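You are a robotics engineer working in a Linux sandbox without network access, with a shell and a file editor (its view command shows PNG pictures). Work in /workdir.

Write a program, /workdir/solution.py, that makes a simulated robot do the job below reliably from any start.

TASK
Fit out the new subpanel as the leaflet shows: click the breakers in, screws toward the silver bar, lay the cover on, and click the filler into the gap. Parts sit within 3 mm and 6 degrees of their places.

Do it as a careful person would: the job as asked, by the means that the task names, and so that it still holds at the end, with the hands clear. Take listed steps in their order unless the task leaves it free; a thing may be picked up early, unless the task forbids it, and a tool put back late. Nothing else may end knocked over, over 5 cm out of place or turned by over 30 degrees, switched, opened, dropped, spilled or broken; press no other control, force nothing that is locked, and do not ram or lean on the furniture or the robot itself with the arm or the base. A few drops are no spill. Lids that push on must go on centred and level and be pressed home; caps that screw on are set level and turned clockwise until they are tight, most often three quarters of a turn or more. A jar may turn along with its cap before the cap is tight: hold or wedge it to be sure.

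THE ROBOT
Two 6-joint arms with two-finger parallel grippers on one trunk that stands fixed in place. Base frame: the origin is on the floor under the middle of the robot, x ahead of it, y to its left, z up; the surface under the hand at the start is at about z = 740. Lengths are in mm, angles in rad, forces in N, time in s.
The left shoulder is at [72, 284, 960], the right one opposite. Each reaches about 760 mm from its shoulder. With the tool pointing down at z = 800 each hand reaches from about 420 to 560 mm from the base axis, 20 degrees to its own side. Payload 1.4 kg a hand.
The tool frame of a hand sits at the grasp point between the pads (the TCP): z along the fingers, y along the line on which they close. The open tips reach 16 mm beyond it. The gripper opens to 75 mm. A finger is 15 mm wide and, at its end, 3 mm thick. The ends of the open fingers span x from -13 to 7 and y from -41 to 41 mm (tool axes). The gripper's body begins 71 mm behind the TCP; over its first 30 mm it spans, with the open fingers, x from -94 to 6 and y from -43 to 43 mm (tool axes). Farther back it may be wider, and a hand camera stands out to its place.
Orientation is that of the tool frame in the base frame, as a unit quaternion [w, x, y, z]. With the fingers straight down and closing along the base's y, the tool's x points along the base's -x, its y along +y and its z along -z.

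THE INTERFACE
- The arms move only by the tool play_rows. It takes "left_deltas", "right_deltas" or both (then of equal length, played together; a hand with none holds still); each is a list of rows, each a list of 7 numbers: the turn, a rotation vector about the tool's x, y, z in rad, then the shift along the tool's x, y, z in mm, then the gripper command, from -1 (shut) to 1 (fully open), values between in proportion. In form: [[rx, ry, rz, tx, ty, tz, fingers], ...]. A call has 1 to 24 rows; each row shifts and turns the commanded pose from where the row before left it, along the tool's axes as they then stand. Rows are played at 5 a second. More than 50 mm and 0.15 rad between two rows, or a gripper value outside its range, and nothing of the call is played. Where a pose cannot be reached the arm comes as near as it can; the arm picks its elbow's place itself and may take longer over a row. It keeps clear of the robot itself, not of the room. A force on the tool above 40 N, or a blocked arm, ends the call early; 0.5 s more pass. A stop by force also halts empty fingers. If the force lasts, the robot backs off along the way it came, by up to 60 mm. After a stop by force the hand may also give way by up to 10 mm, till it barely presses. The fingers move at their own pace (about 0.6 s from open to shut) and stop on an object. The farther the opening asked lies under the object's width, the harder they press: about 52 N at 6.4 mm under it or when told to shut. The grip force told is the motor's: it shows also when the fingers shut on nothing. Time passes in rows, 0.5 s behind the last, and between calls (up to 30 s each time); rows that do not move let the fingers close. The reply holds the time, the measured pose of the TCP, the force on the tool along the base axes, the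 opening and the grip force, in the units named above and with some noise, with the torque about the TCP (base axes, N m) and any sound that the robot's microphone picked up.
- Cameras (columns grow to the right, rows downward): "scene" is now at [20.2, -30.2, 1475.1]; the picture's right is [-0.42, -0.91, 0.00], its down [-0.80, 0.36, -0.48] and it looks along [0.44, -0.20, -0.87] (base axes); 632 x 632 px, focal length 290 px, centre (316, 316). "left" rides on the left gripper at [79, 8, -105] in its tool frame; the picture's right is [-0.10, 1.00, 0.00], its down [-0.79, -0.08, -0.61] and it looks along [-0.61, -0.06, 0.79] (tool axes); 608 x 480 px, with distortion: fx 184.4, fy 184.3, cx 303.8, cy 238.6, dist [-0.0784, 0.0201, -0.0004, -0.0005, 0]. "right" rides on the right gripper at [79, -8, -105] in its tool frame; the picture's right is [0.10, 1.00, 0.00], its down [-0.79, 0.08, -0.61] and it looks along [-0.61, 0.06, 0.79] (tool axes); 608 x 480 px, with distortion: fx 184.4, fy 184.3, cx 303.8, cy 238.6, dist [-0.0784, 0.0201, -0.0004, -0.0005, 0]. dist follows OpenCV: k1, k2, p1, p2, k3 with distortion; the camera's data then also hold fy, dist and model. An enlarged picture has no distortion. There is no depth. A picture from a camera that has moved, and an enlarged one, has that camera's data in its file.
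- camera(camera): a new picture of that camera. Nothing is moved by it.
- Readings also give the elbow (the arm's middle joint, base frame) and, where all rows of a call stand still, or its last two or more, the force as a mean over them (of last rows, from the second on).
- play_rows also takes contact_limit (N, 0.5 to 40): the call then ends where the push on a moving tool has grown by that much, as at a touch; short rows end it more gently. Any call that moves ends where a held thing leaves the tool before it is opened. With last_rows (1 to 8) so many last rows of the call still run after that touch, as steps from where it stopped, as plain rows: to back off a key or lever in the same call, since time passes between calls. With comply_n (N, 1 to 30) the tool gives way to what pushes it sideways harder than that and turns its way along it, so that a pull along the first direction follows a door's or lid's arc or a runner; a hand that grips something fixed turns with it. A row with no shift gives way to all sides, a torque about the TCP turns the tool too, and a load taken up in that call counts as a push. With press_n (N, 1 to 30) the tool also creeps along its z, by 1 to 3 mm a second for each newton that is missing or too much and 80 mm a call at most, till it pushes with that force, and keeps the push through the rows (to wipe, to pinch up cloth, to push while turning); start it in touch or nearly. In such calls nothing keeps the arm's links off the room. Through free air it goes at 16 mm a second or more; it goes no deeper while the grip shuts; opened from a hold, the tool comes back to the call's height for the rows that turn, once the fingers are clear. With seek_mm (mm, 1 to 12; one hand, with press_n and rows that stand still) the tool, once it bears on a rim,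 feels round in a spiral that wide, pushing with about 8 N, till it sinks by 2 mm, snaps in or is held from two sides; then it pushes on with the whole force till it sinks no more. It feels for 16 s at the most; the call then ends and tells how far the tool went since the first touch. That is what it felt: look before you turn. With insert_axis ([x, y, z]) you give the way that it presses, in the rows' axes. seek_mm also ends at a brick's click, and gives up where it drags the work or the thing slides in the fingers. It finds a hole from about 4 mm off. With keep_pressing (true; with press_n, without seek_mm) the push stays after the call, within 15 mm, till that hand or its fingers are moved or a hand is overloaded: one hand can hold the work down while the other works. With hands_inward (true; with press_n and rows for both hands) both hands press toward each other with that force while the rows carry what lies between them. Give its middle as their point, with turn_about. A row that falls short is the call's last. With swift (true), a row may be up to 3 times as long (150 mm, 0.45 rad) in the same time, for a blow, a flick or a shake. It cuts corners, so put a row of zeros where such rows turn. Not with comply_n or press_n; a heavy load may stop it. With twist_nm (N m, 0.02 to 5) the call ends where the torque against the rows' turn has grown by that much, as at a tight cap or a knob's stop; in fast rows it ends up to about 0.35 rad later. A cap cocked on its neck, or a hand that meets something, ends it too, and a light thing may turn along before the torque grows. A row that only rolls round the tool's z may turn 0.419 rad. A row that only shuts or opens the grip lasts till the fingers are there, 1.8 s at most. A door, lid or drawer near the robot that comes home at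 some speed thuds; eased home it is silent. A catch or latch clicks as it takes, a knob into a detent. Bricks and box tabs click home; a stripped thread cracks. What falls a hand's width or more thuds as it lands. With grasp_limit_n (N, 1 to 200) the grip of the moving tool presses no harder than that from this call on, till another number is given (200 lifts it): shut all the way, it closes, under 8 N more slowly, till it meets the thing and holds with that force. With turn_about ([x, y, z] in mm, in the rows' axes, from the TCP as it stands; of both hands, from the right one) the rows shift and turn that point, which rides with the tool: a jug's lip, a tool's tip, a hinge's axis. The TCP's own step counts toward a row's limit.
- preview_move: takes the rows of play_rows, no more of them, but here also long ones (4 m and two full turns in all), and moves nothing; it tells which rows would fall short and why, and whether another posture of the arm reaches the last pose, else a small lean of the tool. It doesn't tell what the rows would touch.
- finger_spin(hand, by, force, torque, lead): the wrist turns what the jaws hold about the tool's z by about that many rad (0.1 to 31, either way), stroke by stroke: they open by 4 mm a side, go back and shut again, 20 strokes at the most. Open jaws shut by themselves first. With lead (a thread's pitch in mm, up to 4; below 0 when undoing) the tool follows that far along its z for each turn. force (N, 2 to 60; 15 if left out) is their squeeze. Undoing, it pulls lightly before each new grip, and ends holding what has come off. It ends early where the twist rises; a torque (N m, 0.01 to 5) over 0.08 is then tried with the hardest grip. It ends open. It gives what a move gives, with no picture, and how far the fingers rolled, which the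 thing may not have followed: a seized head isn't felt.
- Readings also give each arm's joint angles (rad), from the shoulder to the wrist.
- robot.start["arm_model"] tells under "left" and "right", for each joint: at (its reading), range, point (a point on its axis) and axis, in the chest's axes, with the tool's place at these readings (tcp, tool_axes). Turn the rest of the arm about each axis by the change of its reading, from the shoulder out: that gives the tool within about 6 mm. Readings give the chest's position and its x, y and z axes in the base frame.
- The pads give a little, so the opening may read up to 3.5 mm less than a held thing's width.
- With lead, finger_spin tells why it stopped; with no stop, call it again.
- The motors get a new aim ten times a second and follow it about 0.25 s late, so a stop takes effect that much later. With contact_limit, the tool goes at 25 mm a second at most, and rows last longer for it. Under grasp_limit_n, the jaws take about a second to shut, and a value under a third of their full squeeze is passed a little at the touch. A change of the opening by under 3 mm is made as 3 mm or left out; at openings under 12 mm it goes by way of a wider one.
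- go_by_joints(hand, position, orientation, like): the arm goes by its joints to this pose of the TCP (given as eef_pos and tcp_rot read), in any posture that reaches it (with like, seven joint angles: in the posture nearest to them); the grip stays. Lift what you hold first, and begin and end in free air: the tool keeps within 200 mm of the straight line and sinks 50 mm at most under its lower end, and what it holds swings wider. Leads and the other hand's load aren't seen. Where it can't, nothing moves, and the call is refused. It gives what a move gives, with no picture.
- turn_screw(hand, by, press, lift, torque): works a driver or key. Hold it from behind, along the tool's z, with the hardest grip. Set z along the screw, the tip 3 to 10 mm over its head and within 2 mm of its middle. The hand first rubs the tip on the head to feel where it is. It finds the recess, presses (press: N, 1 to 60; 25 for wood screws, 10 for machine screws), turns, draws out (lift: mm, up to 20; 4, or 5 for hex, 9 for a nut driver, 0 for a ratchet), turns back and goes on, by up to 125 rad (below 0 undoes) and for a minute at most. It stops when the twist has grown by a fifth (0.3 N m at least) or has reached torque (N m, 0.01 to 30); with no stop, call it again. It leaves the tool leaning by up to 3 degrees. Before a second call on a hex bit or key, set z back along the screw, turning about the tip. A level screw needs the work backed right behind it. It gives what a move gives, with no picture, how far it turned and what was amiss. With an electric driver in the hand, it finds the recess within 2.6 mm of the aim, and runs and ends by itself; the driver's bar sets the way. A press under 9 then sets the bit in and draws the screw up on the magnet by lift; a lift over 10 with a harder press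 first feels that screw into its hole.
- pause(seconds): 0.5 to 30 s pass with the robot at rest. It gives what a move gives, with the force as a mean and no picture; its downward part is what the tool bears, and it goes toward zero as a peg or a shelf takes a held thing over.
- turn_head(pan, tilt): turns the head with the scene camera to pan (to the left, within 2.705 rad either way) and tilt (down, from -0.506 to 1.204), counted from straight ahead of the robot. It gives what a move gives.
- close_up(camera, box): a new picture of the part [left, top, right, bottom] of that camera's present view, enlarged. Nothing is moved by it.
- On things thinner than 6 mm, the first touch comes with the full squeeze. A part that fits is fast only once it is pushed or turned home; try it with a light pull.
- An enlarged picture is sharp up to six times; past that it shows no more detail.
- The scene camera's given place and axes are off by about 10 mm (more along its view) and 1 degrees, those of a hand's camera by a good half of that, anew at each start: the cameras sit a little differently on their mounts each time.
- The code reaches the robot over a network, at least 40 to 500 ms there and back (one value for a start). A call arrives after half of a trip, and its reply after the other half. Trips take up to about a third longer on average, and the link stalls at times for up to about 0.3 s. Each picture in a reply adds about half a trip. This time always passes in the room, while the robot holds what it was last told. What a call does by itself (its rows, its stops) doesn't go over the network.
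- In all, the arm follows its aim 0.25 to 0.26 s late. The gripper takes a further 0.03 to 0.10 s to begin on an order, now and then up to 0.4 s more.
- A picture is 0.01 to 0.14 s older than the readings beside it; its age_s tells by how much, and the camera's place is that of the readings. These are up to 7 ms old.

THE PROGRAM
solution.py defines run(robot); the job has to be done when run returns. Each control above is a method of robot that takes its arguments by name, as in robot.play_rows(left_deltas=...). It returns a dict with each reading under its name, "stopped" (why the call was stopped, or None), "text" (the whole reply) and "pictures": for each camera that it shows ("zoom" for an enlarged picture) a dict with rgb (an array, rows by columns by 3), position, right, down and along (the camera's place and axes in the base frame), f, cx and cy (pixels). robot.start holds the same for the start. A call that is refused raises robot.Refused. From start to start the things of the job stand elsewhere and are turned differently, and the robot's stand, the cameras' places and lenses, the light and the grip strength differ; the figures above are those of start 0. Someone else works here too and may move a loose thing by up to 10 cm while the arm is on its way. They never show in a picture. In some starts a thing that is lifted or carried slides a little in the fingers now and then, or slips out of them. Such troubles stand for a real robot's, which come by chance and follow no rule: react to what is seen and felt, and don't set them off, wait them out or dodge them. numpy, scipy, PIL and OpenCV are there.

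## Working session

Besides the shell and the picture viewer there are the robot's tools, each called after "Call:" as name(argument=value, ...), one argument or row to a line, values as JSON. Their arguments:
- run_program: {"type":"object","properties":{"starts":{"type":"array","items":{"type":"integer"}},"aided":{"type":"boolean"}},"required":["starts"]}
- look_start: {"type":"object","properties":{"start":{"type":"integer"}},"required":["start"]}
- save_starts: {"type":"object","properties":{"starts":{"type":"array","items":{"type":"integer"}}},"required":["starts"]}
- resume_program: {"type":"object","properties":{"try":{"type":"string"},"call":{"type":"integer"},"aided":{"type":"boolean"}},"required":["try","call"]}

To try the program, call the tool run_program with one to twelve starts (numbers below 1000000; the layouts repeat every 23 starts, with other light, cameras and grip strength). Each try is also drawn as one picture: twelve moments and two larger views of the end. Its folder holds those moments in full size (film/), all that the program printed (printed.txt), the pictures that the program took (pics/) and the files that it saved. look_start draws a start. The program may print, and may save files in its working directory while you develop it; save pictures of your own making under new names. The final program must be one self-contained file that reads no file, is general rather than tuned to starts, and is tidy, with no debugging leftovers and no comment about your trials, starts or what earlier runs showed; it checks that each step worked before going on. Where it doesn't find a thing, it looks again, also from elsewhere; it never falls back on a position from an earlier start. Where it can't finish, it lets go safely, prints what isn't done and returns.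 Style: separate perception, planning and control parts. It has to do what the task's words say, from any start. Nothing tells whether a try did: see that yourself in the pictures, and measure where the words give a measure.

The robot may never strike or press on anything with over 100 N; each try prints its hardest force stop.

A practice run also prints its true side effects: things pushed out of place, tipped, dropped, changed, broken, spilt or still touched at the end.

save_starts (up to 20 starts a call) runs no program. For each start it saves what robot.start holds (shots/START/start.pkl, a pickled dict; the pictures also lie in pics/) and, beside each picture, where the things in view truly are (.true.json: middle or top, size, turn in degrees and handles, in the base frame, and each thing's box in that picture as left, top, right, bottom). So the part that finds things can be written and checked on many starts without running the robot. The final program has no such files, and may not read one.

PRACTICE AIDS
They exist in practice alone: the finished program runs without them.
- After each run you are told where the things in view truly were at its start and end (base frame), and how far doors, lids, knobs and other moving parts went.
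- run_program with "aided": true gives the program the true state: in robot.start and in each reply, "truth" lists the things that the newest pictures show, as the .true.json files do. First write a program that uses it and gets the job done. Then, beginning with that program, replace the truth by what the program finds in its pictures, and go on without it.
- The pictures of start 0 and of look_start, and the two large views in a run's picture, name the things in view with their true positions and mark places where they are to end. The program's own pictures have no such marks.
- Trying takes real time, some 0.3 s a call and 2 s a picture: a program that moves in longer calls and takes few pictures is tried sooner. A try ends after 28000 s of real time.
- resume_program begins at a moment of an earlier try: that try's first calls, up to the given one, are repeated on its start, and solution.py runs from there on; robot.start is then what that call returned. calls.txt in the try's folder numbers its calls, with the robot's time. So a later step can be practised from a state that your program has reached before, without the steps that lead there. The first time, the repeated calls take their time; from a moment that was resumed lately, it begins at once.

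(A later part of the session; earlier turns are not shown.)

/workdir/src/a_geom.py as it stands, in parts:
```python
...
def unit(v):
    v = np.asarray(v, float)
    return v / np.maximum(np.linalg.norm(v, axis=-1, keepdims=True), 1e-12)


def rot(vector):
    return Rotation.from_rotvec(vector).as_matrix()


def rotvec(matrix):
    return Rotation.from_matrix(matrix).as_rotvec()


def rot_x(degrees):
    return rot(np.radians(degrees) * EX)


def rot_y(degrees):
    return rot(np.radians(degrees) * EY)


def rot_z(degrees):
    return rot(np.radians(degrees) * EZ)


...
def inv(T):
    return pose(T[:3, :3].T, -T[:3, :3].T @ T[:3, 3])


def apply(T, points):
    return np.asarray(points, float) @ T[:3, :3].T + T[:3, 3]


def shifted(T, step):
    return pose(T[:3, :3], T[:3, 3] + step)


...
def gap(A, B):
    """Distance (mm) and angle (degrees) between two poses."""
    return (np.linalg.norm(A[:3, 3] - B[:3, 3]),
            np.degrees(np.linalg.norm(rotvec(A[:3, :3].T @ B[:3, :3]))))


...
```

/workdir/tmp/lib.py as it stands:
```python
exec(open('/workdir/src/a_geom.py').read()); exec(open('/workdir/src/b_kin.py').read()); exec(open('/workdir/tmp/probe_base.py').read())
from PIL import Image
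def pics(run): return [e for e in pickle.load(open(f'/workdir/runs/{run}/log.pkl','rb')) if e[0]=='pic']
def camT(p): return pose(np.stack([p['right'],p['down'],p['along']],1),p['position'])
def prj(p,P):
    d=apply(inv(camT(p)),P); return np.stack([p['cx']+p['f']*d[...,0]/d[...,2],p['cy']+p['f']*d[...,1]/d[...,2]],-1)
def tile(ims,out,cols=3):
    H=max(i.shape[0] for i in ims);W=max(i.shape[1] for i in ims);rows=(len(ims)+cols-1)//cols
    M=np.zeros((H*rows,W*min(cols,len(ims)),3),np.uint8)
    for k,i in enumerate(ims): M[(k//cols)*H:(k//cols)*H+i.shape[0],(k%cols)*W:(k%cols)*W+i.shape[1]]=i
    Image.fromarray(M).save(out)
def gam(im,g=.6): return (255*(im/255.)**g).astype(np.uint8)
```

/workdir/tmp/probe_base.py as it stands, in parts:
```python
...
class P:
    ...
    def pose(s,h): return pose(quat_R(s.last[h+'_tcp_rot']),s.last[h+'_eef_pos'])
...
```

View /workdir/tmp/a.png

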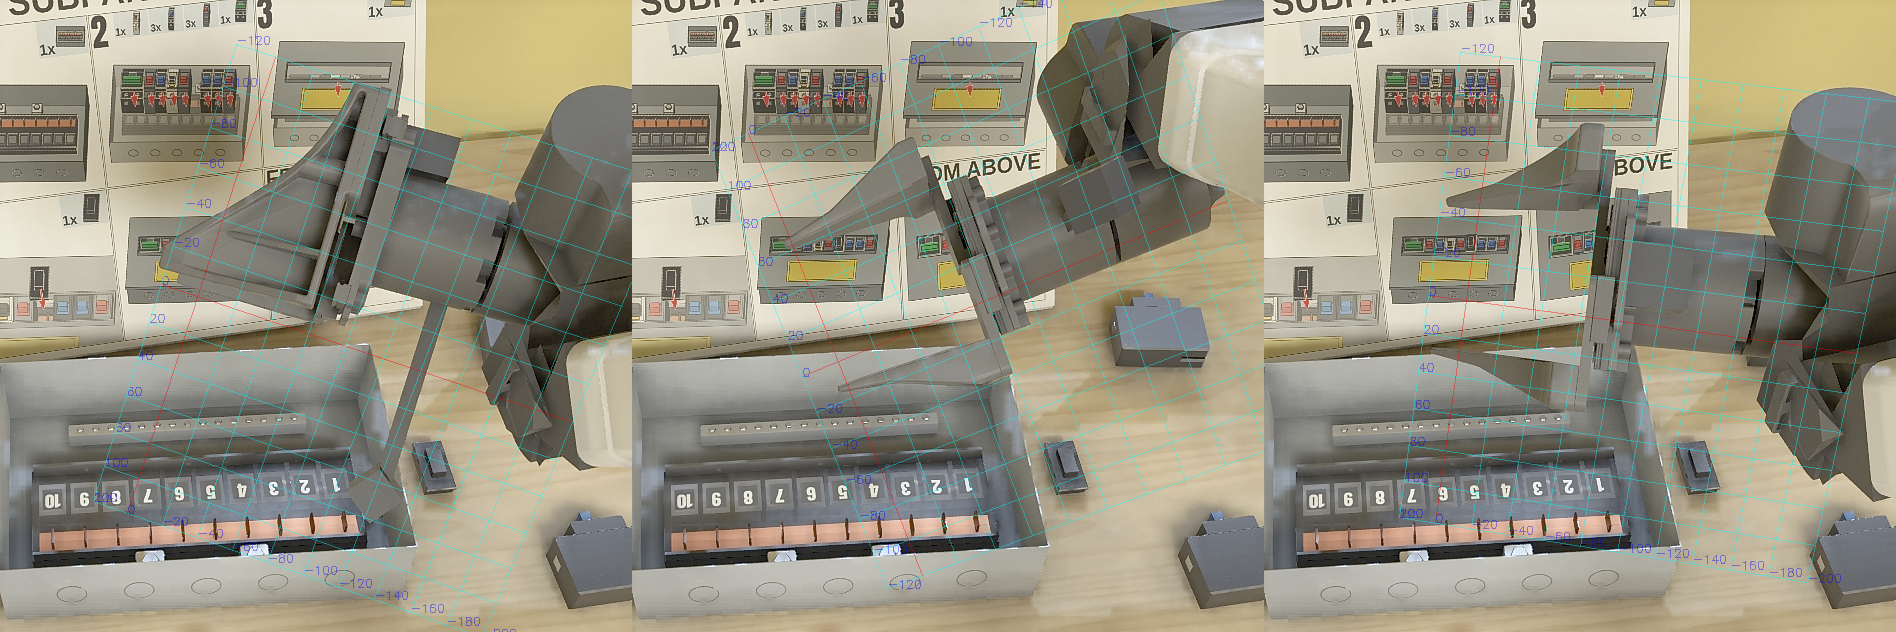

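View /workdir/tmp/b.png

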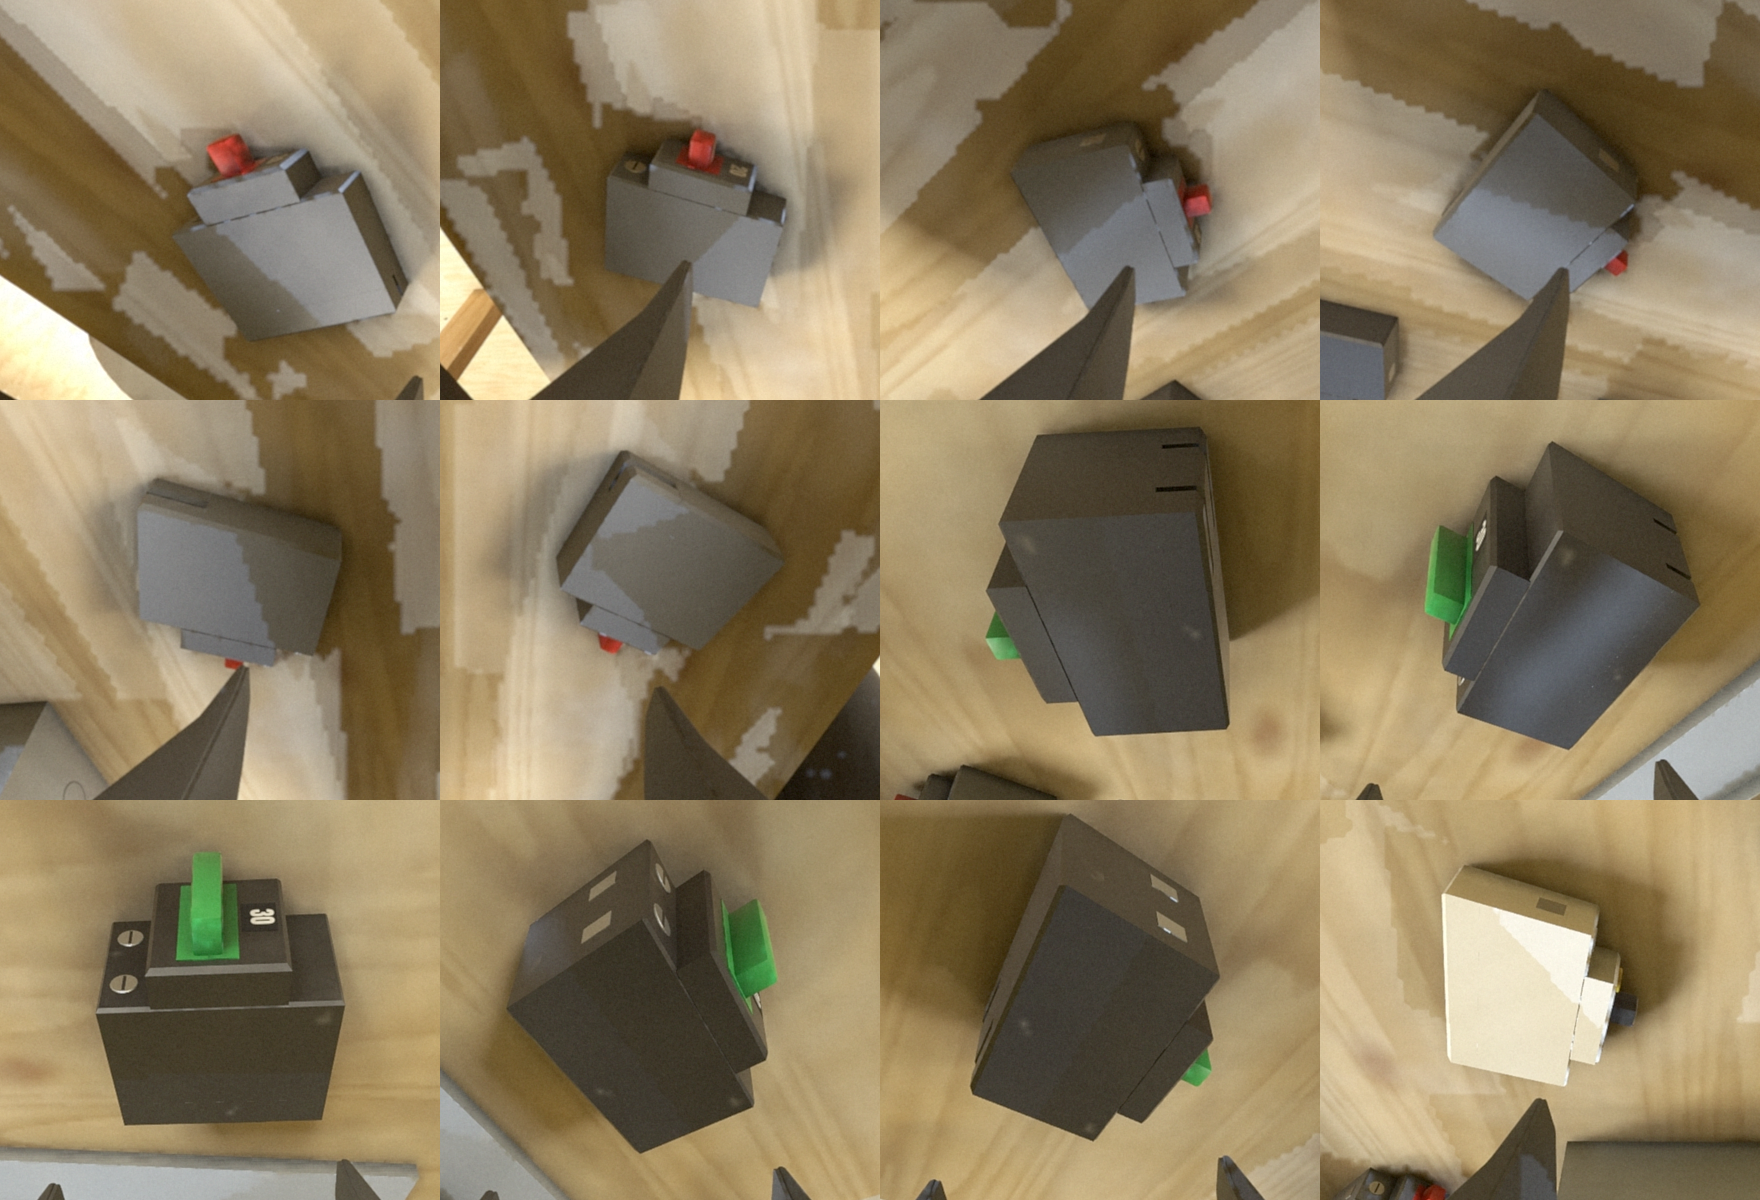

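```bash
cd /workdir; cat > src/c_track.py <<'EOF'
# ======================================================================================
# Perception: pictures, shapes and the fitting of a shape's edges to a picture
# ======================================================================================

class View:
    """A picture and the camera that took it."""

    def __init__(self, picture, T=None):
        self.rgb = picture["rgb"]
        self.height, self.width = self.rgb.shape[:2]
        self.f = np.array([picture["f"], picture.get("fy", picture["f"])], float)
        self.centre = np.array([picture["cx"], picture["cy"]], float) - 0.5
        self.dist = np.array(picture.get("dist", np.zeros(5)), float)
        u, _, vt = np.linalg.svd(np.stack([picture[k] for k in ("right", "down", "along")], 1))
        self.told = pose(u @ vt, picture["position"])
        self.T = self.told if T is None else T
        self.tone = cv2.GaussianBlur(np.log(self.rgb.astype(np.float32) + 24), (0, 0), 0.7)

    def pixels(self, local):
        """Pixels of points given in the camera's own frame."""
        xy = local[..., :2] / np.maximum(local[..., 2:], 1e-3)
        if self.dist.any():
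            k1, k2, p1, p2, _ = self.dist
            x, y = xy[..., 0], xy[..., 1]
            r2 = x * x + y * y
            scale = 1 + k1 * r2 + k2 * r2 * r2
            xy = np.stack([x * scale + 2 * p1 * x * y + p2 * (r2 + 2 * x * x),
                           y * scale + p1 * (r2 + 2 * y * y) + 2 * p2 * x * y], -1)
        return xy * self.f + self.centre

    def project(self, points):
        return self.pixels(apply(inv(self.T), points))

    def inside(self, pixels, margin=2):
        return ((pixels >= margin) & (pixels <= np.array([self.width, self.height]) - 1 - margin)).all(-1)

    def on_plane(self, pixels, height):
        """Where the rays through undistorted pixels meet a level plane."""
        xy = (np.asarray(pixels, float) - self.centre) / self.f
        rays = np.concatenate([xy, np.ones_like(xy[..., :1])], -1) @ self.T[:3, :3].T
        return self.T[:3, 3] + rays * (height - self.T[2, 3]) / rays[..., 2:]

    def sample(self, image, pixels):
        flat = np.asarray(pixels, np.float32).reshape(-1, 2)
        rows = -(-len(flat) // 1024)
        grid = np.resize(flat, (max(rows, 1), 1024, 2))
        values = cv2.remap(image, grid, None, cv2.INTER_LINEAR, borderMode=cv2.BORDER_REPLICATE)
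        values = values.reshape(grid.shape[0] * 1024, -1)[:len(flat)]
        return values.reshape(np.shape(pixels)[:-1] + image.shape[2:])


class Block:
    """A box with bevelled edges; trust weighs its edges in a fit, and at 0 it only hides."""

    def __init__(self, x, y, z, bevel=0.0, trust=1.0, frame=None):
        self.low, self.high = np.array([x, y, z], float).T
        self.bevel, self.trust = bevel, trust
        self.frame = np.eye(4) if frame is None else frame
        self.middle = apply(self.frame, (self.low + self.high) / 2)
        self.half = (self.high - self.low) / 2
        self.axes = self.frame[:3, :3]

    def depth(self, points):
        """Signed distance of points from the box."""
        d = np.abs((points - self.middle) @ self.axes) - self.half
        return np.linalg.norm(np.maximum(d, 0), axis=-1) + np.minimum(d.max(-1), 0)

    def planes(self):
        normals = np.concatenate([self.axes.T, -self.axes.T])
        return np.column_stack([normals, normals @ self.middle + np.tile(self.half, 2)])

    def corners(self):
        signs = np.array([[a, b, c] for a in (-1, 1) for b in (-1, 1) for c in (-1, 1)])
        return self.middle + (signs * self.half) @ self.axes.T


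def patch(x, y, z, trust=1.0, side=1):
    """The outline of a flat mark; one of x, y, z is a single number and names its plane."""
    spans = [np.broadcast_to(np.array(v, float), 2) for v in (x, y, z)]
    flat = int(np.argmin([abs(s[1] - s[0]) for s in spans]))
    a, b = [k for k in range(3) if k != flat]
    corners = np.zeros((4, 3))
    corners[:, flat] = spans[flat][0]
    corners[:, a], corners[:, b] = spans[a][[0, 1, 1, 0]], spans[b][[0, 0, 1, 1]]
    return [(corners[k], corners[(k + 1) % 4], side * np.eye(3)[flat], trust) for k in range(4)]


class Shape:
    """A rigid thing made of blocks and marks, with points spread along its edges."""

    def __init__(self, blocks, marks=(), spacing=4.0):
        self.blocks, self.spacing = blocks, spacing
        self.solids = np.array([b.planes() for b in blocks])
        self.corners = np.concatenate([b.corners() for b in blocks])
        rows = []
        for block in blocks:
            if block.trust:
                rows += self.block_edges(block)
        for start, end, normal, trust in marks:
            rows += [(p, unit(end - start), normal, normal, 0, trust) for p in self.spread(start, end)]
        self.points, self.tangents, self.face_a, self.face_b, self.bevel, self.trust = (
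            np.array(column, float) for column in zip(*rows))

    def spread(self, start, end):
        count = max(1, round(np.linalg.norm(end - start) / self.spacing))
        return start + np.outer((np.arange(count) + 0.5) / count, end - start)

    def depth(self, points):
        return np.min([b.depth(points) for b in self.blocks], 0)

    def block_edges(self, block):
        rows = []
        for k in range(3):
            i, j = (k + 1) % 3, (k + 2) % 3
            along = block.axes[:, k]
            if block.half[k] < 2:
                continue
            for a in (block.axes[:, i], -block.axes[:, i]):
                for b in (block.axes[:, j], -block.axes[:, j]):
                    middle = block.middle + a * block.half[i] + b * block.half[j]
                    points = self.spread(middle - along * block.half[k], middle + along * block.half[k])
                    beside_a, beside_b, beyond = (self.depth(points + 0.2 * d) < 0 for d in (a - b, b - a, a + b))
                    for p, sa, sb, sc in zip(points, beside_a, beside_b, beyond):
                        if not (sa or sb or sc):
                            rows.append((p, along, a, b, block.bevel, block.trust))
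                        elif sc and sa != sb:
                            face = a if sb else b
                            rows.append((p + 0.05 * (face - (b if sb else a)), along, face, face, 0, 0.3 * block.trust))
        return rows

    def edges_seen(self, eye, solids=None):
        """Indices, places and weights of the edge points that an eye in the shape's frame sees."""
        toward = unit(eye - self.points)
        a, b = np.sum(toward * self.face_a, 1), np.sum(toward * self.face_b, 1)
        front = np.maximum(a, b) > 0.03
        both = np.minimum(a, b) > 0.03
        share = np.where(both, 0.5, ((a > b) == (a + b > 0)).astype(float))[:, None]
        points = self.points - self.bevel[:, None] * (share * self.face_a + (1 - share) * self.face_b)
        index = np.flatnonzero(front)
        starts = (self.points + 0.15 * (self.face_a + self.face_b))[index]
        hidden = blocked(starts, eye, self.solids)
        if solids is not None and len(solids):
            hidden |= blocked(starts, eye, solids)
        index = index[~hidden]
        weights = self.trust * np.where(both & (self.bevel > 0), 0.5, 1.0)
        return index, points[index], weights[index]


def moved_solids(solids, T, grow=0.0):
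    normals = solids[..., :3] @ T[:3, :3].T
    return np.concatenate([normals, (solids[..., 3] + normals @ T[:3, 3] + grow)[..., None]], -1)


def blocked(points, eye, solids):
    """Whether the line from each point to the eye runs through one of the convex solids."""
    normals, offsets = solids[..., :3].astype(np.float32), solids[..., 3].astype(np.float32)
    out_start = np.einsum("skd,pd->psk", normals, points.astype(np.float32), optimize=True) - offsets
    out_eye = normals @ eye.astype(np.float32) - offsets
    change = out_start - out_eye
    t = out_start / np.where(np.abs(change) < 1e-6, 1e-6, change)
    enter = np.where(change > -1e-6, t, 0).max(-1)
    leave = np.where(change <= -1e-6, t, 1).min(-1)
    return (np.maximum(enter, 0) < np.minimum(leave, 1)).any(-1)


class Edges:
    """The visible edge points of a shape at one pose, and the picture's edges across each."""

    def __init__(self, view, shape, T, reach, solids=None):
        self.view = view
        to_shape = inv(T)
        others = None if solids is None or not len(solids) else moved_solids(solids, to_shape)
        index, points, weights = shape.edges_seen(apply(to_shape, view.T[:3, 3]), others)
        local = inv(view.T) @ T
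        here = apply(local, points)
        pixels = view.pixels(here)
        along = view.pixels(apply(local, points + 0.5 * shape.tangents[index])) - pixels
        length = 2 * shape.spacing * np.linalg.norm(along, axis=1)
        keep = (here[:, 2] > 25) & view.inside(pixels) & (length > 0.8)
        self.index, self.points, self.pixels = index[keep], points[keep], pixels[keep]
        self.weights = weights[keep] * np.minimum(length[keep] / 4, 1)
        self.along, self.length = unit(along[keep]), length[keep]
        self.across = self.along[:, ::-1] * [-1, 1]
        self.reach = reach

    def search(self, choices=4):
        """Offsets (px) and strengths (0 to 1) of the strongest edges across each point."""
        steps = np.arange(-self.reach - 2, self.reach + 3, dtype=float)
        spread = np.linspace(-0.5, 0.5, 5) * np.clip(self.length, 3, 12)[:, None]
        grid = (self.pixels[:, None, None] + steps[:, None, None] * self.across[:, None, None]
                + spread[:, None, :, None] * self.along[:, None, None])
        profile = np.sort(self.view.sample(self.view.tone, grid), 2)[:, :, 1:-1].mean(2)
        slope = np.linalg.norm(profile[:, 2:] - profile[:, :-2], axis=-1)
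        left, middle, right = slope[:, :-2], slope[:, 1:-1], slope[:, 2:]
        peaks = np.where((middle > left) & (middle >= right), middle, 0)
        shift = 0.5 * (left - right) / np.minimum(left - 2 * middle + right, -1e-6)
        best = np.argsort(-peaks, 1)[:, :choices]
        offsets = np.take_along_axis(steps[2:-2] + np.clip(shift, -0.5, 0.5), best, 1)
        peaks = np.take_along_axis(peaks, best, 1)
        return offsets, peaks ** 2 / (peaks ** 2 + 0.14 ** 2)

    def offsets(self, T):
        return np.sum((self.view.project(apply(T, self.points)) - self.pixels) * self.across, 1)


def nudged(T, step, pivot):
    """T shifted by step[:3] and turned by step[3:] about the pivot, both in the outer frame."""
    R = rot(step[3:])
    return pose(R, pivot + step[:3] - R @ pivot) @ T


class Fit:
    """A fitted pose, the share of the shape's edges that were found, and how firmly it is fixed."""

    def __init__(self, T, score, support, information):
        self.T, self.score, self.support, self.information = T, score, support, information


def fit_shape(views, shape, T, freedom, reaches=(12, 5, 3), solids=None, pivot=None, prior=None):
    """Refine a pose. The rows of freedom are the allowed shifts and turns, each one spread long."""
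    freedom = np.asarray(freedom, float)
    prior = T if prior is None else prior
    pivot = apply(T, shape.corners.mean(0)) if pivot is None else pivot
    place = lambda x: nudged(prior, x @ freedom, pivot)
    turn = T[:3, :3] @ prior[:3, :3].T
    offset = np.concatenate([T[:3, 3] - pivot - turn @ (prior[:3, 3] - pivot), rotvec(turn)])
    x = np.linalg.lstsq(freedom.T, offset, rcond=None)[0]
    identity = np.eye(len(x))
    for reach in reaches:
        T = place(x)
        sets = [Edges(view, shape, T, reach, solids) for view in views]
        sets = [s for s in sets if len(s.points)]
        if not sets:
            return Fit(prior, 0.0, 0.0, identity)
        found, strength = (np.concatenate(c) for c in zip(*(s.search() for s in sets)))
        weights = np.concatenate([s.weights for s in sets])
        predict = lambda y: np.concatenate([s.offsets(place(y)) for s in sets])
        J = np.stack([(predict(x + 1e-2 * e) - predict(x)) / 1e-2 for e in identity], 1)
        start = x.copy()
        for width in np.geomspace(0.55 * reach, max(0.2 * reach, 0.7), 7):
            miss = found - (J @ (x - start))[:, None]
            belief = strength * np.exp(-0.5 * (miss / width) ** 2)
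            share = belief / (belief.sum(1, keepdims=True) + 0.15) * weights[:, None] / width ** 2
            information = (J.T * share.sum(1)) @ J + identity
            x = x + np.linalg.solve(information, J.T @ (share * miss).sum(1) - x)
    miss = found - (J @ (x - start))[:, None]
    hits = (strength * np.exp(-0.5 * (miss / 1.3) ** 2)).max(1)
    return Fit(place(x), hits @ weights / weights.sum(), hits @ weights, information)


def freedom(shift=(0, 0, 0), turn=(0, 0, 0), axes=np.eye(3)):
    """Allowed shifts (mm) along and turns (degrees) about the columns of axes."""
    shift, turn = np.broadcast_to(shift, 3), np.radians(np.broadcast_to(turn, 3))
    rows = [np.r_[s * a, 0, 0, 0] for s, a in zip(shift, axes.T) if s]
    return np.array(rows + [np.r_[0, 0, 0, t * a] for t, a in zip(turn, axes.T) if t])
EOF
cat >> tmp/lib.py <<'EOF'
exec(open('/workdir/src/c_track.py').read())
def draw(view,shape,T,im=None,col=(0,255,0),solids=None,scale=1,g=.7):
    if im is None: im=cv2.resize(gam(view.rgb,g),None,fx=scale,fy=scale,interpolation=cv2.INTER_CUBIC)
    e=Edges(view,shape,T,3,solids)
    for p in e.pixels: cv2.circle(im,tuple(np.round(((p+.5)*scale-.5)*16).astype(int)),10,col,-1,cv2.LINE_AA,4)
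    return im
def rectify(view,T,xr,yr,z,res=.5):
    X,Y=np.meshgrid(np.arange(xr[0],xr[1],res),np.arange(yr[1],yr[0],-res))
    P=apply(T,np.stack([X,Y,X*0+z],-1)); return view.sample(view.rgb,view.project(P))
def grid(im,xr,yr,res,step=10):
    im=im.copy(); o=im.copy()
    for x in range(int(np.ceil(xr[0]/step))*step,int(xr[1]),step):
        u=int(round((x-xr[0])/res)); cv2.line(o,(u,0),(u,im.shape[0]),(0,255,255),1)
        if x%(2*step)==0: cv2.putText(im,str(x),(u+1,10),0,.35,(255,0,255),1); cv2.putText(o,str(x),(u+1,10),0,.35,(255,0,255),1)
    for y in range(int(np.ceil(yr[0]/step))*step,int(yr[1]),step):
        v=int(round((yr[1]-y)/res)); cv2.line(o,(0,v),(im.shape[1],v),(0,255,255),1)
        if y%(2*step)==0: cv2.putText(im,str(y),(1,v-1),0,.35,(255,0,255),1); cv2.putText(o,str(y),(1,v-1),0,.35,(255,0,255),1)
    return (.75*im+.25*o).astype(np.uint8)
EOF
cat > tmp/t.py <<'EOF'
exec(open('tmp/lib.py').read())
L=pics('005_start8')
w=1.5
sh=Shape([Block((-152,152),(-100,100),(0,w)),Block((-152,152),(-100,-100+w),(0,69)),Block((-152,152),(100-w,100),(0,69)),Block((-152,-152+w),(-100,100),(0,69)),Block((152-w,152),(-100,100),(0,69))],spacing=6)
T0=pose(rot_z(5),[370,-201,740])
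ims=[];out=[]
for k in (1,4,7,10,13):
    v=View(L[k][3]); 
    tcp=np.array(L[k][5]['right_eef_pos'])
    f=fit_shape([v],sh,T0,freedom(8,4),reaches=(40,25,12,5,3),pivot=tcp)
    print(k,f.score,f.T[:3,3],np.degrees(rotvec(f.T[:3,:3])))
    im=draw(v,sh,T0,col=(255,0,0)); ims.append(draw(v,sh,f.T,im)); out.append(f.T)
tile(ims,'tmp/a.png'); pickle.dump(out,open('tmp/pan.pkl','wb'))
EOF
python3 tmp/t.py
```

```text
1 0.5904602004776864 [ 374.43 -192.85  744.11] [ 0.94 -2.4   4.06]
4 0.6216581251561192 [ 371.19 -191.72  747.04] [ 1.73 -2.53  4.29]
7 0.6296207275307386 [ 379.01 -196.19  749.18] [ 1.11 -2.84  3.96]
10 0.6134564365759253 [ 331.81 -197.11  741.08] [-2.47 -2.18  4.13]
13 0.6035810379697022 [ 377.7  -204.17  750.48] [ 0.19 -2.7   4.13]
```

View /workdir/tmp/a.png

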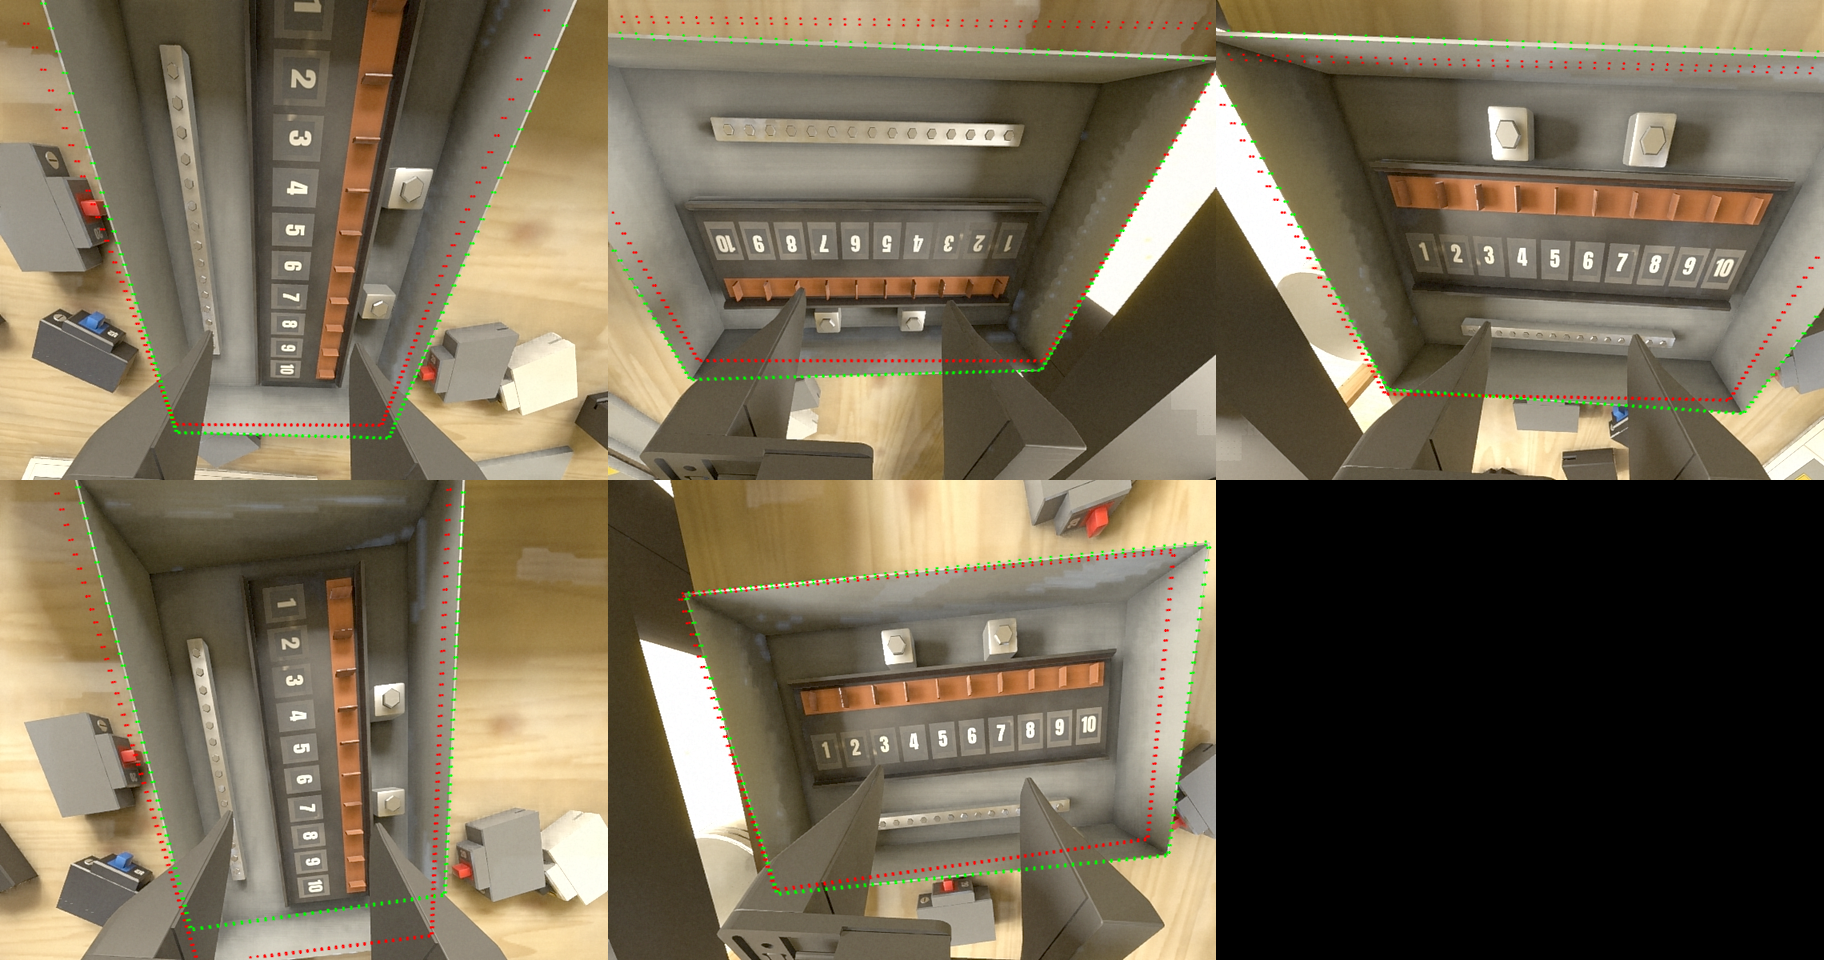

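```bash
cd /workdir; cat > tmp/t.py <<'EOF'
exec(open('tmp/lib.py').read())
L=pics('005_start8'); out=pickle.load(open('tmp/pan.pkl','rb'))
V=[View(L[k][3]) for k in (1,4,7,10,13)]
for name,xr,yr in (('num',(-120,120),(-15,15)),('cu',(-135,135),(22,52))):
  best=[]
  for z in np.arange(2,25,.5):
    r=[rectify(V[i],out[i],xr,yr,z).astype(float).mean(2) if name=='num' else (lambda a:a[...,0]-a[...,2])(rectify(V[i],out[i],xr,yr,z).astype(float)) for i in (1,2,4)]
    best.append((np.corrcoef([a.ravel() for a in r]).sum(),z))
  print(name,sorted(best)[-3:])
xr,yr=(-155,155),(-80,85)
ims=[grid(gam(rectify(V[i],out[i],xr,yr,10,.35)),xr,yr,.35) for i in (1,2)]
tile(ims,'tmp/a.png',2)
for i in (1,2): print(apply(inv(out[i]),V[i].T[:3,3]))
EOF
python3 tmp/t.py
```

```text
num [(np.float64(8.853933897889904), np.float64(16.5)), (np.float64(8.861570523452665), np.float64(17.5)), (np.float64(8.893859052419947), np.float64(17.0))]
cu [(np.float64(8.786992869355835), np.float64(16.0)), (np.float64(8.801935232378963), np.float64(17.0)), (np.float64(8.807925597919269), np.float64(16.5))]
[ 10.15 -71.34 221.05]
[ -1.12  70.21 215.64]
```

View /workdir/tmp/a.png

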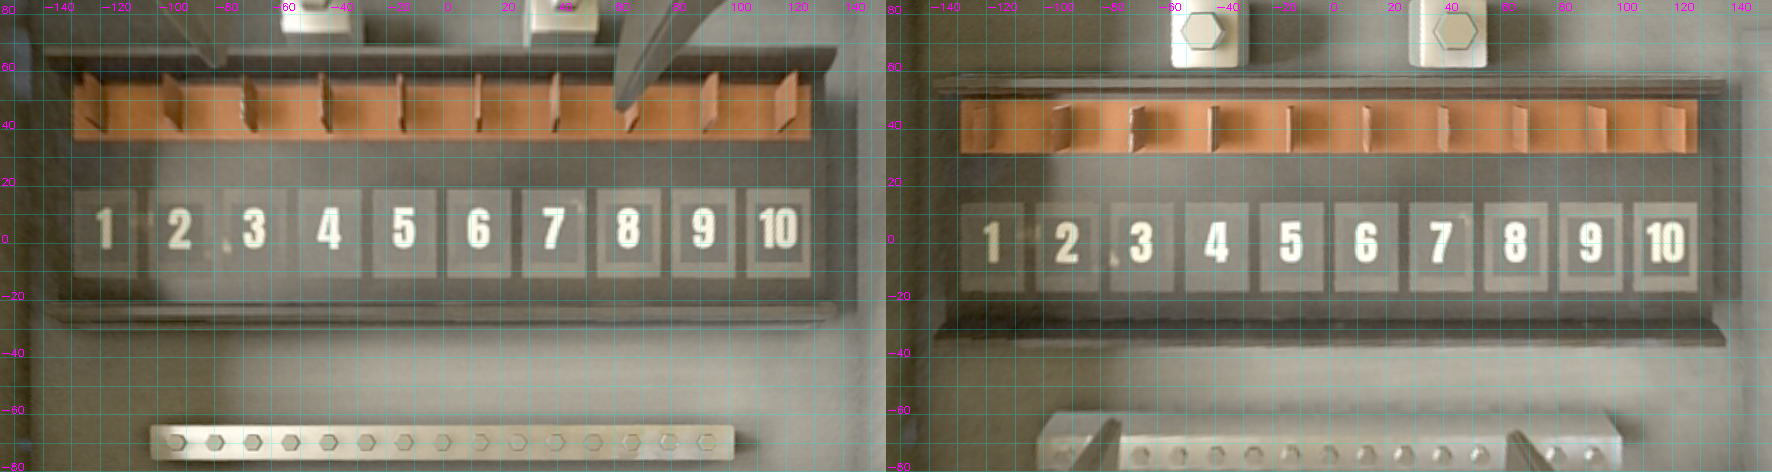

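```bash
cd /workdir; cat >> tmp/lib.py <<'EOF'
def bundle(make,par,free,views,Ts,reaches=(8,5,3,3),solids=None,sig=2.0,quiet=False):
    par=dict(par); Ts=[T.copy() for T in Ts]
    for reach in reaches:
        sh=make(par); n=len(free); N=n+6*len(views)
        dsh=[]
        for k in free:
            for eps in (1e-3,-1e-3):
                s2=make({**par,k:par[k]+eps})
                if len(s2.points)==len(sh.points): break
            else: print('count',k); s2=sh
            dsh.append((s2.points-sh.points-(s2.bevel-sh.bevel)[:,None]*0)/eps)
        Js=[];F=[];S=[];W=[];piv=[]
        Fr=freedom(5,2)
        for i,(v,T) in enumerate(zip(views,Ts)):
            e=Edges(v,sh,T,reach,None if solids is None else solids[i]); f,s=e.search(); J=np.zeros((len(f),N)); pv=apply(T,sh.corners.mean(0)); piv.append(pv)
            for k in range(n):
                J[:,k]=np.sum((v.project(apply(T,e.points+dsh[k][e.index]*.01))-e.pixels)*e.across,1)/.01*sig
            for k in range(6): J[:,n+6*i+k]=e.offsets(nudged(T,Fr[k]*.01,pv))/.01
            Js.append(J);F.append(f);S.append(s);W.append(e.weights)
        J,F,S,W=map(np.concatenate,(Js,F,S,W)); x=np.zeros(N)
        for width in np.geomspace(.55*reach,max(.2*reach,.7),8):
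            miss=F-(J@x)[:,None]; b=S*np.exp(-.5*(miss/width)**2); sh_=b/(b.sum(1,keepdims=True)+.15)*W[:,None]/width**2
            H=(J.T*sh_.sum(1))@J+np.eye(N); x=x+np.linalg.solve(H,J.T@(sh_*miss).sum(1)-x)
        for k,name in enumerate(free): par[name]+=x[k]*sig
        Ts=[nudged(T,x[n+6*i:n+6*i+6]@Fr,piv[i]) for i,T in enumerate(Ts)]
    sd=np.sqrt(np.diag(np.linalg.inv(H)))[:n]*sig
    hits=(S*np.exp(-.5*(miss/1.3)**2)).max(1)
    print('score %.2f'%(hits@W/W.sum()),' '.join(f'{k}={par[k]:.2f}({s:.2f})' for k,s in zip(free,sd)))
    return par,Ts
EOF
cat > tmp/t.py <<'EOF'
exec(open('tmp/lib.py').read())
L=pics('005_start8'); out=pickle.load(open('tmp/pan.pkl','rb'))
def make(p):
    g=p.get; w=g('w'); X=g('X');Y=g('Y');f=g('f');H=69
    B=[Block((-X,X),(-Y,Y),(0,1.5),trust=0),Block((-X,X),(-Y,-Y+w),(0,H)),Block((-X,X),(Y-w,Y),(0,H)),Block((-X,-X+w),(-Y,Y),(0,H)),Block((X-w,X),(-Y,Y),(0,H))]
    B+=[Block((-g('bx'),g('bx')),(g('by0'),g('by1')),(0,g('bz')),.5)]
    B+=[Block((s*g('lx')-g('lw'),s*g('lx')+g('lw')),(g('ly0'),g('ly1')),(0,g('lz')),1) for s in(-1,1)]
    B+=[Block((-g('px'),g('px')),(-28,56),(0,f),trust=0)]
    M=patch((-g('cx'),g('cx')),(g('cy0'),g('cy1')),g('cz'))
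    for k in range(10):
        x=(k-4.5)*g('pitch')
        M+=patch((x-g('nw'),x+g('nw')),(g('ny0'),g('ny1')),f+.02)
        B+=[Block((x-g('fw'),x+g('fw')),(g('fy0'),g('fy1')),(f,g('fz')),trust=.5)]
    return Shape(B,M,spacing=4)
par=dict(w=1.5,X=152,Y=100,f=17,bx=100,by0=-76,by1=-64,bz=14,lx=40,lw=10,ly0=63,ly1=83,lz=36,px=132,cx=127,cy0=33,cy1=52,cz=17.3,pitch=25.4,nw=11,ny0=-14,ny1=16,fw=.8,fy0=35,fy1=50,fz=27)
V=[View(L[k][3]) for k in (1,4,7,13)]; Ts=[out[i] for i in (0,1,2,4)]
Ts=[fit_shape([v],make(par),T,freedom(3,1),reaches=(8,4)).T for v,T in zip(V,Ts)]
free=[k for k in par if k not in('X','px')]
par,Ts=bundle(make,par,free,V,Ts)
V2=[View(L[k+1][3]) for k in (1,4,7,13)]+[View(L[k-1][3]) for k in (1,4,7,13)]
par,Ts=bundle(make,par,free,V+V2,Ts*3,reaches=(6,4,3,3))
for i in range(4): print(gap(Ts[i],Ts[i+4]),gap(Ts[i],Ts[i+8]))
sh=make(par)
tile([draw(v,sh,T) for v,T in list(zip(V+V2,Ts))[2:8]],'tmp/a.png')
pickle.dump((par,Ts),open('tmp/pan2.pkl','wb'))
EOF
time python3 tmp/t.py
```

```text
score 0.81 w=0.00(0.02) Y=98.87(0.03) f=16.80(0.14) bx=100.04(0.12) by0=-76.01(0.06) by1=-64.07(0.06) bz=15.23(0.17) lx=39.99(0.06) lw=10.92(0.05) ly0=62.20(0.09) ly1=85.59(0.09) lz=27.35(0.24) cx=124.93(0.14) cy0=32.73(0.04) cy1=51.15(0.05) cz=16.98(0.14) pitch=25.37(0.02) nw=10.79(0.02) ny0=-14.13(0.05) ny1=16.05(0.05) fw=0.03(0.04) fy0=34.98(0.11) fy1=51.54(0.10) fz=27.96(0.19)
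score 0.78 w=-0.00(0.01) Y=99.11(0.02) f=16.14(0.10) bx=100.34(0.10) by0=-76.24(0.05) by1=-64.24(0.05) bz=14.81(0.14) lx=40.16(0.03) lw=10.93(0.02) ly0=62.45(0.04) ly1=86.04(0.06) lz=26.85(0.14) cx=125.46(0.09) cy0=32.93(0.03) cy1=51.27(0.03) cz=16.31(0.09) pitch=25.48(0.01) nw=10.80(0.01) ny0=-14.14(0.03) ny1=16.07(0.03) fw=0.00(0.02) fy0=34.57(0.05) fy1=51.59(0.05) fz=27.11(0.12)
(np.float64(0.37640379357264825), np.float64(0.041398647345031125)) (np.float64(0.38217636770106156), np.float64(0.18215285319956837))
(np.float64(0.32217662914895506), np.float64(0.18234067870564402)) (np.float64(0.3347322269025649), np.float64(0.207246153146918))
(np.float64(0.2625998723432847), np.float64(0.5215699331845778)) (np.float64(0.11846264998101845), np.float64(0.03748978233369853))
(np.float64(0.3553759746226025), np.float64(0.3585910060847518)) (np.float64(0.8122777867732061), np.float64(0.1714297178968439))
real	0m26.010s
user	0m27.019s
sys	0m0.143s
```

View /workdir/tmp/a.png

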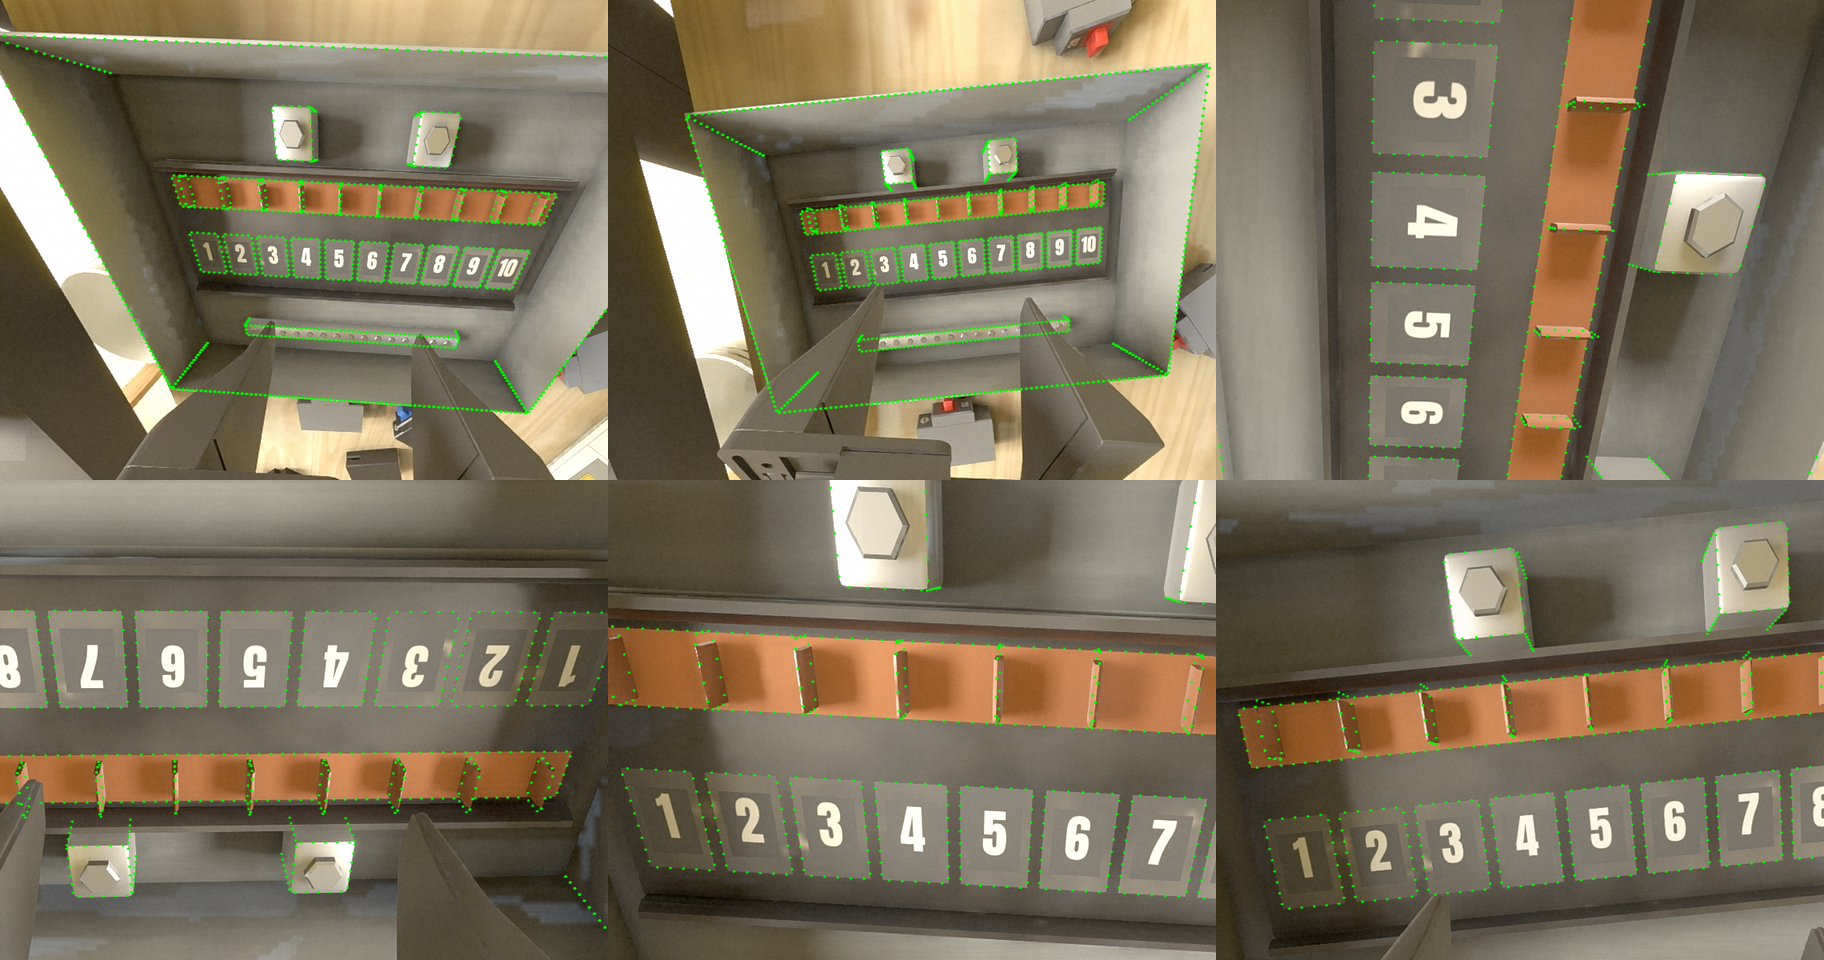

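```bash
cd /workdir; cat > tmp/t.py <<'EOF'
exec(open('tmp/lib.py').read())
L=pics('005_start8'); par,Ts=pickle.load(open('tmp/pan2.pkl','rb'))
V=[View(L[k][3]) for k in (1,4,7,13)]+[View(L[k+1][3]) for k in (1,4,7,13)]
ims=[]
for i,x0,yr in ((5,132,(35,75)),(5,-132,(35,75)),(7,-132,(35,75)),(7,-132,(-45,-5)),(2,-132,(-45,-5)),(1,-132,(-45,-5))):
    u=V[i].project(apply(Ts[i],[x0,np.mean(yr),22])); print(u,apply(inv(Ts[i]),V[i].T[:3,3]))
    h=50 if i>3 else 25
    c=cv2.getRectSubPix(V[i].rgb,(2*h,2*h),tuple(map(float,u))); c=cv2.resize(c,(400,400),interpolation=cv2.INTER_CUBIC)
    c=np.clip((c.astype(float)-15)*3,0,255).astype(np.uint8); ims.append(c)
tile(ims,'tmp/a.png',3)
# breakers
L=pics('006_start7')
def make(p):
    g=p.get; W=g('W')
    B=[Block((-W,W),(-38,38),(0,g('h')),g('bev')),Block((-g('nw'),g('nw')),(g('n0'),g('n1')),(g('h')-2,g('nh')),g('bev')),
       Block((-g('tw'),g('tw')),(-g('tt'),g('tt')),(-4,g('th')),.7,frame=pose(rot_x(g('ta')),[0,g('ty'),g('nh')]))]
    return Shape(B,spacing=2.5)
def lying(c,yaw,s,W):
    R=rot_z(yaw)@rot_y(90*s); return pose(R,np.array([c[0],c[1],740+W])-R@[0,0,37.5])
ims=[];res={}
for name,c,W,tw in (('double breaker',(466,394),25,19),('twenty amp breaker',(303,-316),12.5,6)):
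    par=dict(W=W,h=50,bev=1,nw=W-.5,n0=-22,n1=22,nh=63,tw=tw,tt=4,th=11,ta=12,ty=-3)
    sh=make(par); V=[View(e[3]) for e in L if e[2]==name]; TC=[np.array(e[5][('left' if W>20 else 'right')+'_eef_pos']) for e in L if e[2]==name]
    y0=-154 if W>20 else 93
    best=None
    for yaw in y0+np.array([0,90,180,270]):
      for s in(1,-1):
        T0=lying(c,yaw,s,W); fs=[]
        for v,tc in zip(V,TC):
            cand=[fit_shape([v],sh,shifted(T0,v.T[:3,:3]@[a,b,0]),freedom(8,3),reaches=(24,12,5,3)) for a in(-8,8) for b in (-12,0,12)]
            fs.append(max(cand,key=lambda f:f.score))
        sc=np.mean([f.score for f in fs]); print(name,yaw,s,round(sc,2),end=';')
        if best is None or sc>best[0]: best=(sc,fs)
    print()
    Ts=[f.T for f in best[1]]
    par,Ts=bundle(make,par,[k for k in par if k not in('bev',)],V,Ts)
    res[name]=(par,Ts)
    ims+=[draw(v,make(par),T)[40:440,84:524] for v,T in list(zip(V,Ts))[:4]]
tile(ims,'tmp/b.png',4); pickle.dump(res,open('tmp/br.pkl','wb'))
EOF
time python3 tmp/t.py
```

```text
[-175.09  342.93] [ 10.63 -71.51 221.84]
[576.66 333.34] [ 10.63 -71.51 221.84]
[-12.23 215.23] [-11.58  10.62 247.64]
[ 46.96 464.68] [-11.58  10.62 247.64]
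[193.61 286.28] [ -0.7   70.39 216.31]
[438.06 209.64] [ 10.66 -70.96 221.84]
double breaker -154 1 0.21;double breaker -154 -1 0.2;double breaker -64 1 0.19;double breaker -64 -1 0.2;double breaker 26 1 0.19;double breaker 26 -1 0.2;double breaker 116 1 0.21;double breaker 116 -1 0.2;
score 0.23 W=24.83(0.10) h=49.24(0.07) nw=23.25(0.14) n0=-21.00(0.06) n1=21.20(0.07) nh=62.40(0.08) tw=17.87(0.21) tt=4.45(0.05) th=10.41(0.07) ta=18.94(0.54) ty=-2.93(0.11)
twenty amp breaker 93 1 0.22;twenty amp breaker 93 -1 0.18;twenty amp breaker 183 1 0.17;twenty amp breaker 183 -1 0.2;twenty amp breaker 273 1 0.18;twenty amp breaker 273 -1 0.2;twenty amp breaker 363 1 0.2;twenty amp breaker 363 -1 0.18;
score 0.23 W=12.25(0.08) h=49.77(0.10) nw=12.33(0.10) n0=-23.23(0.10) n1=22.01(0.09) nh=62.65(0.11) tw=6.72(0.15) tt=4.36(0.06) th=11.12(0.10) ta=15.34(0.76) ty=-3.27(0.12)
real	0m13.809s
user	0m14.333s
sys	0m0.216s
```

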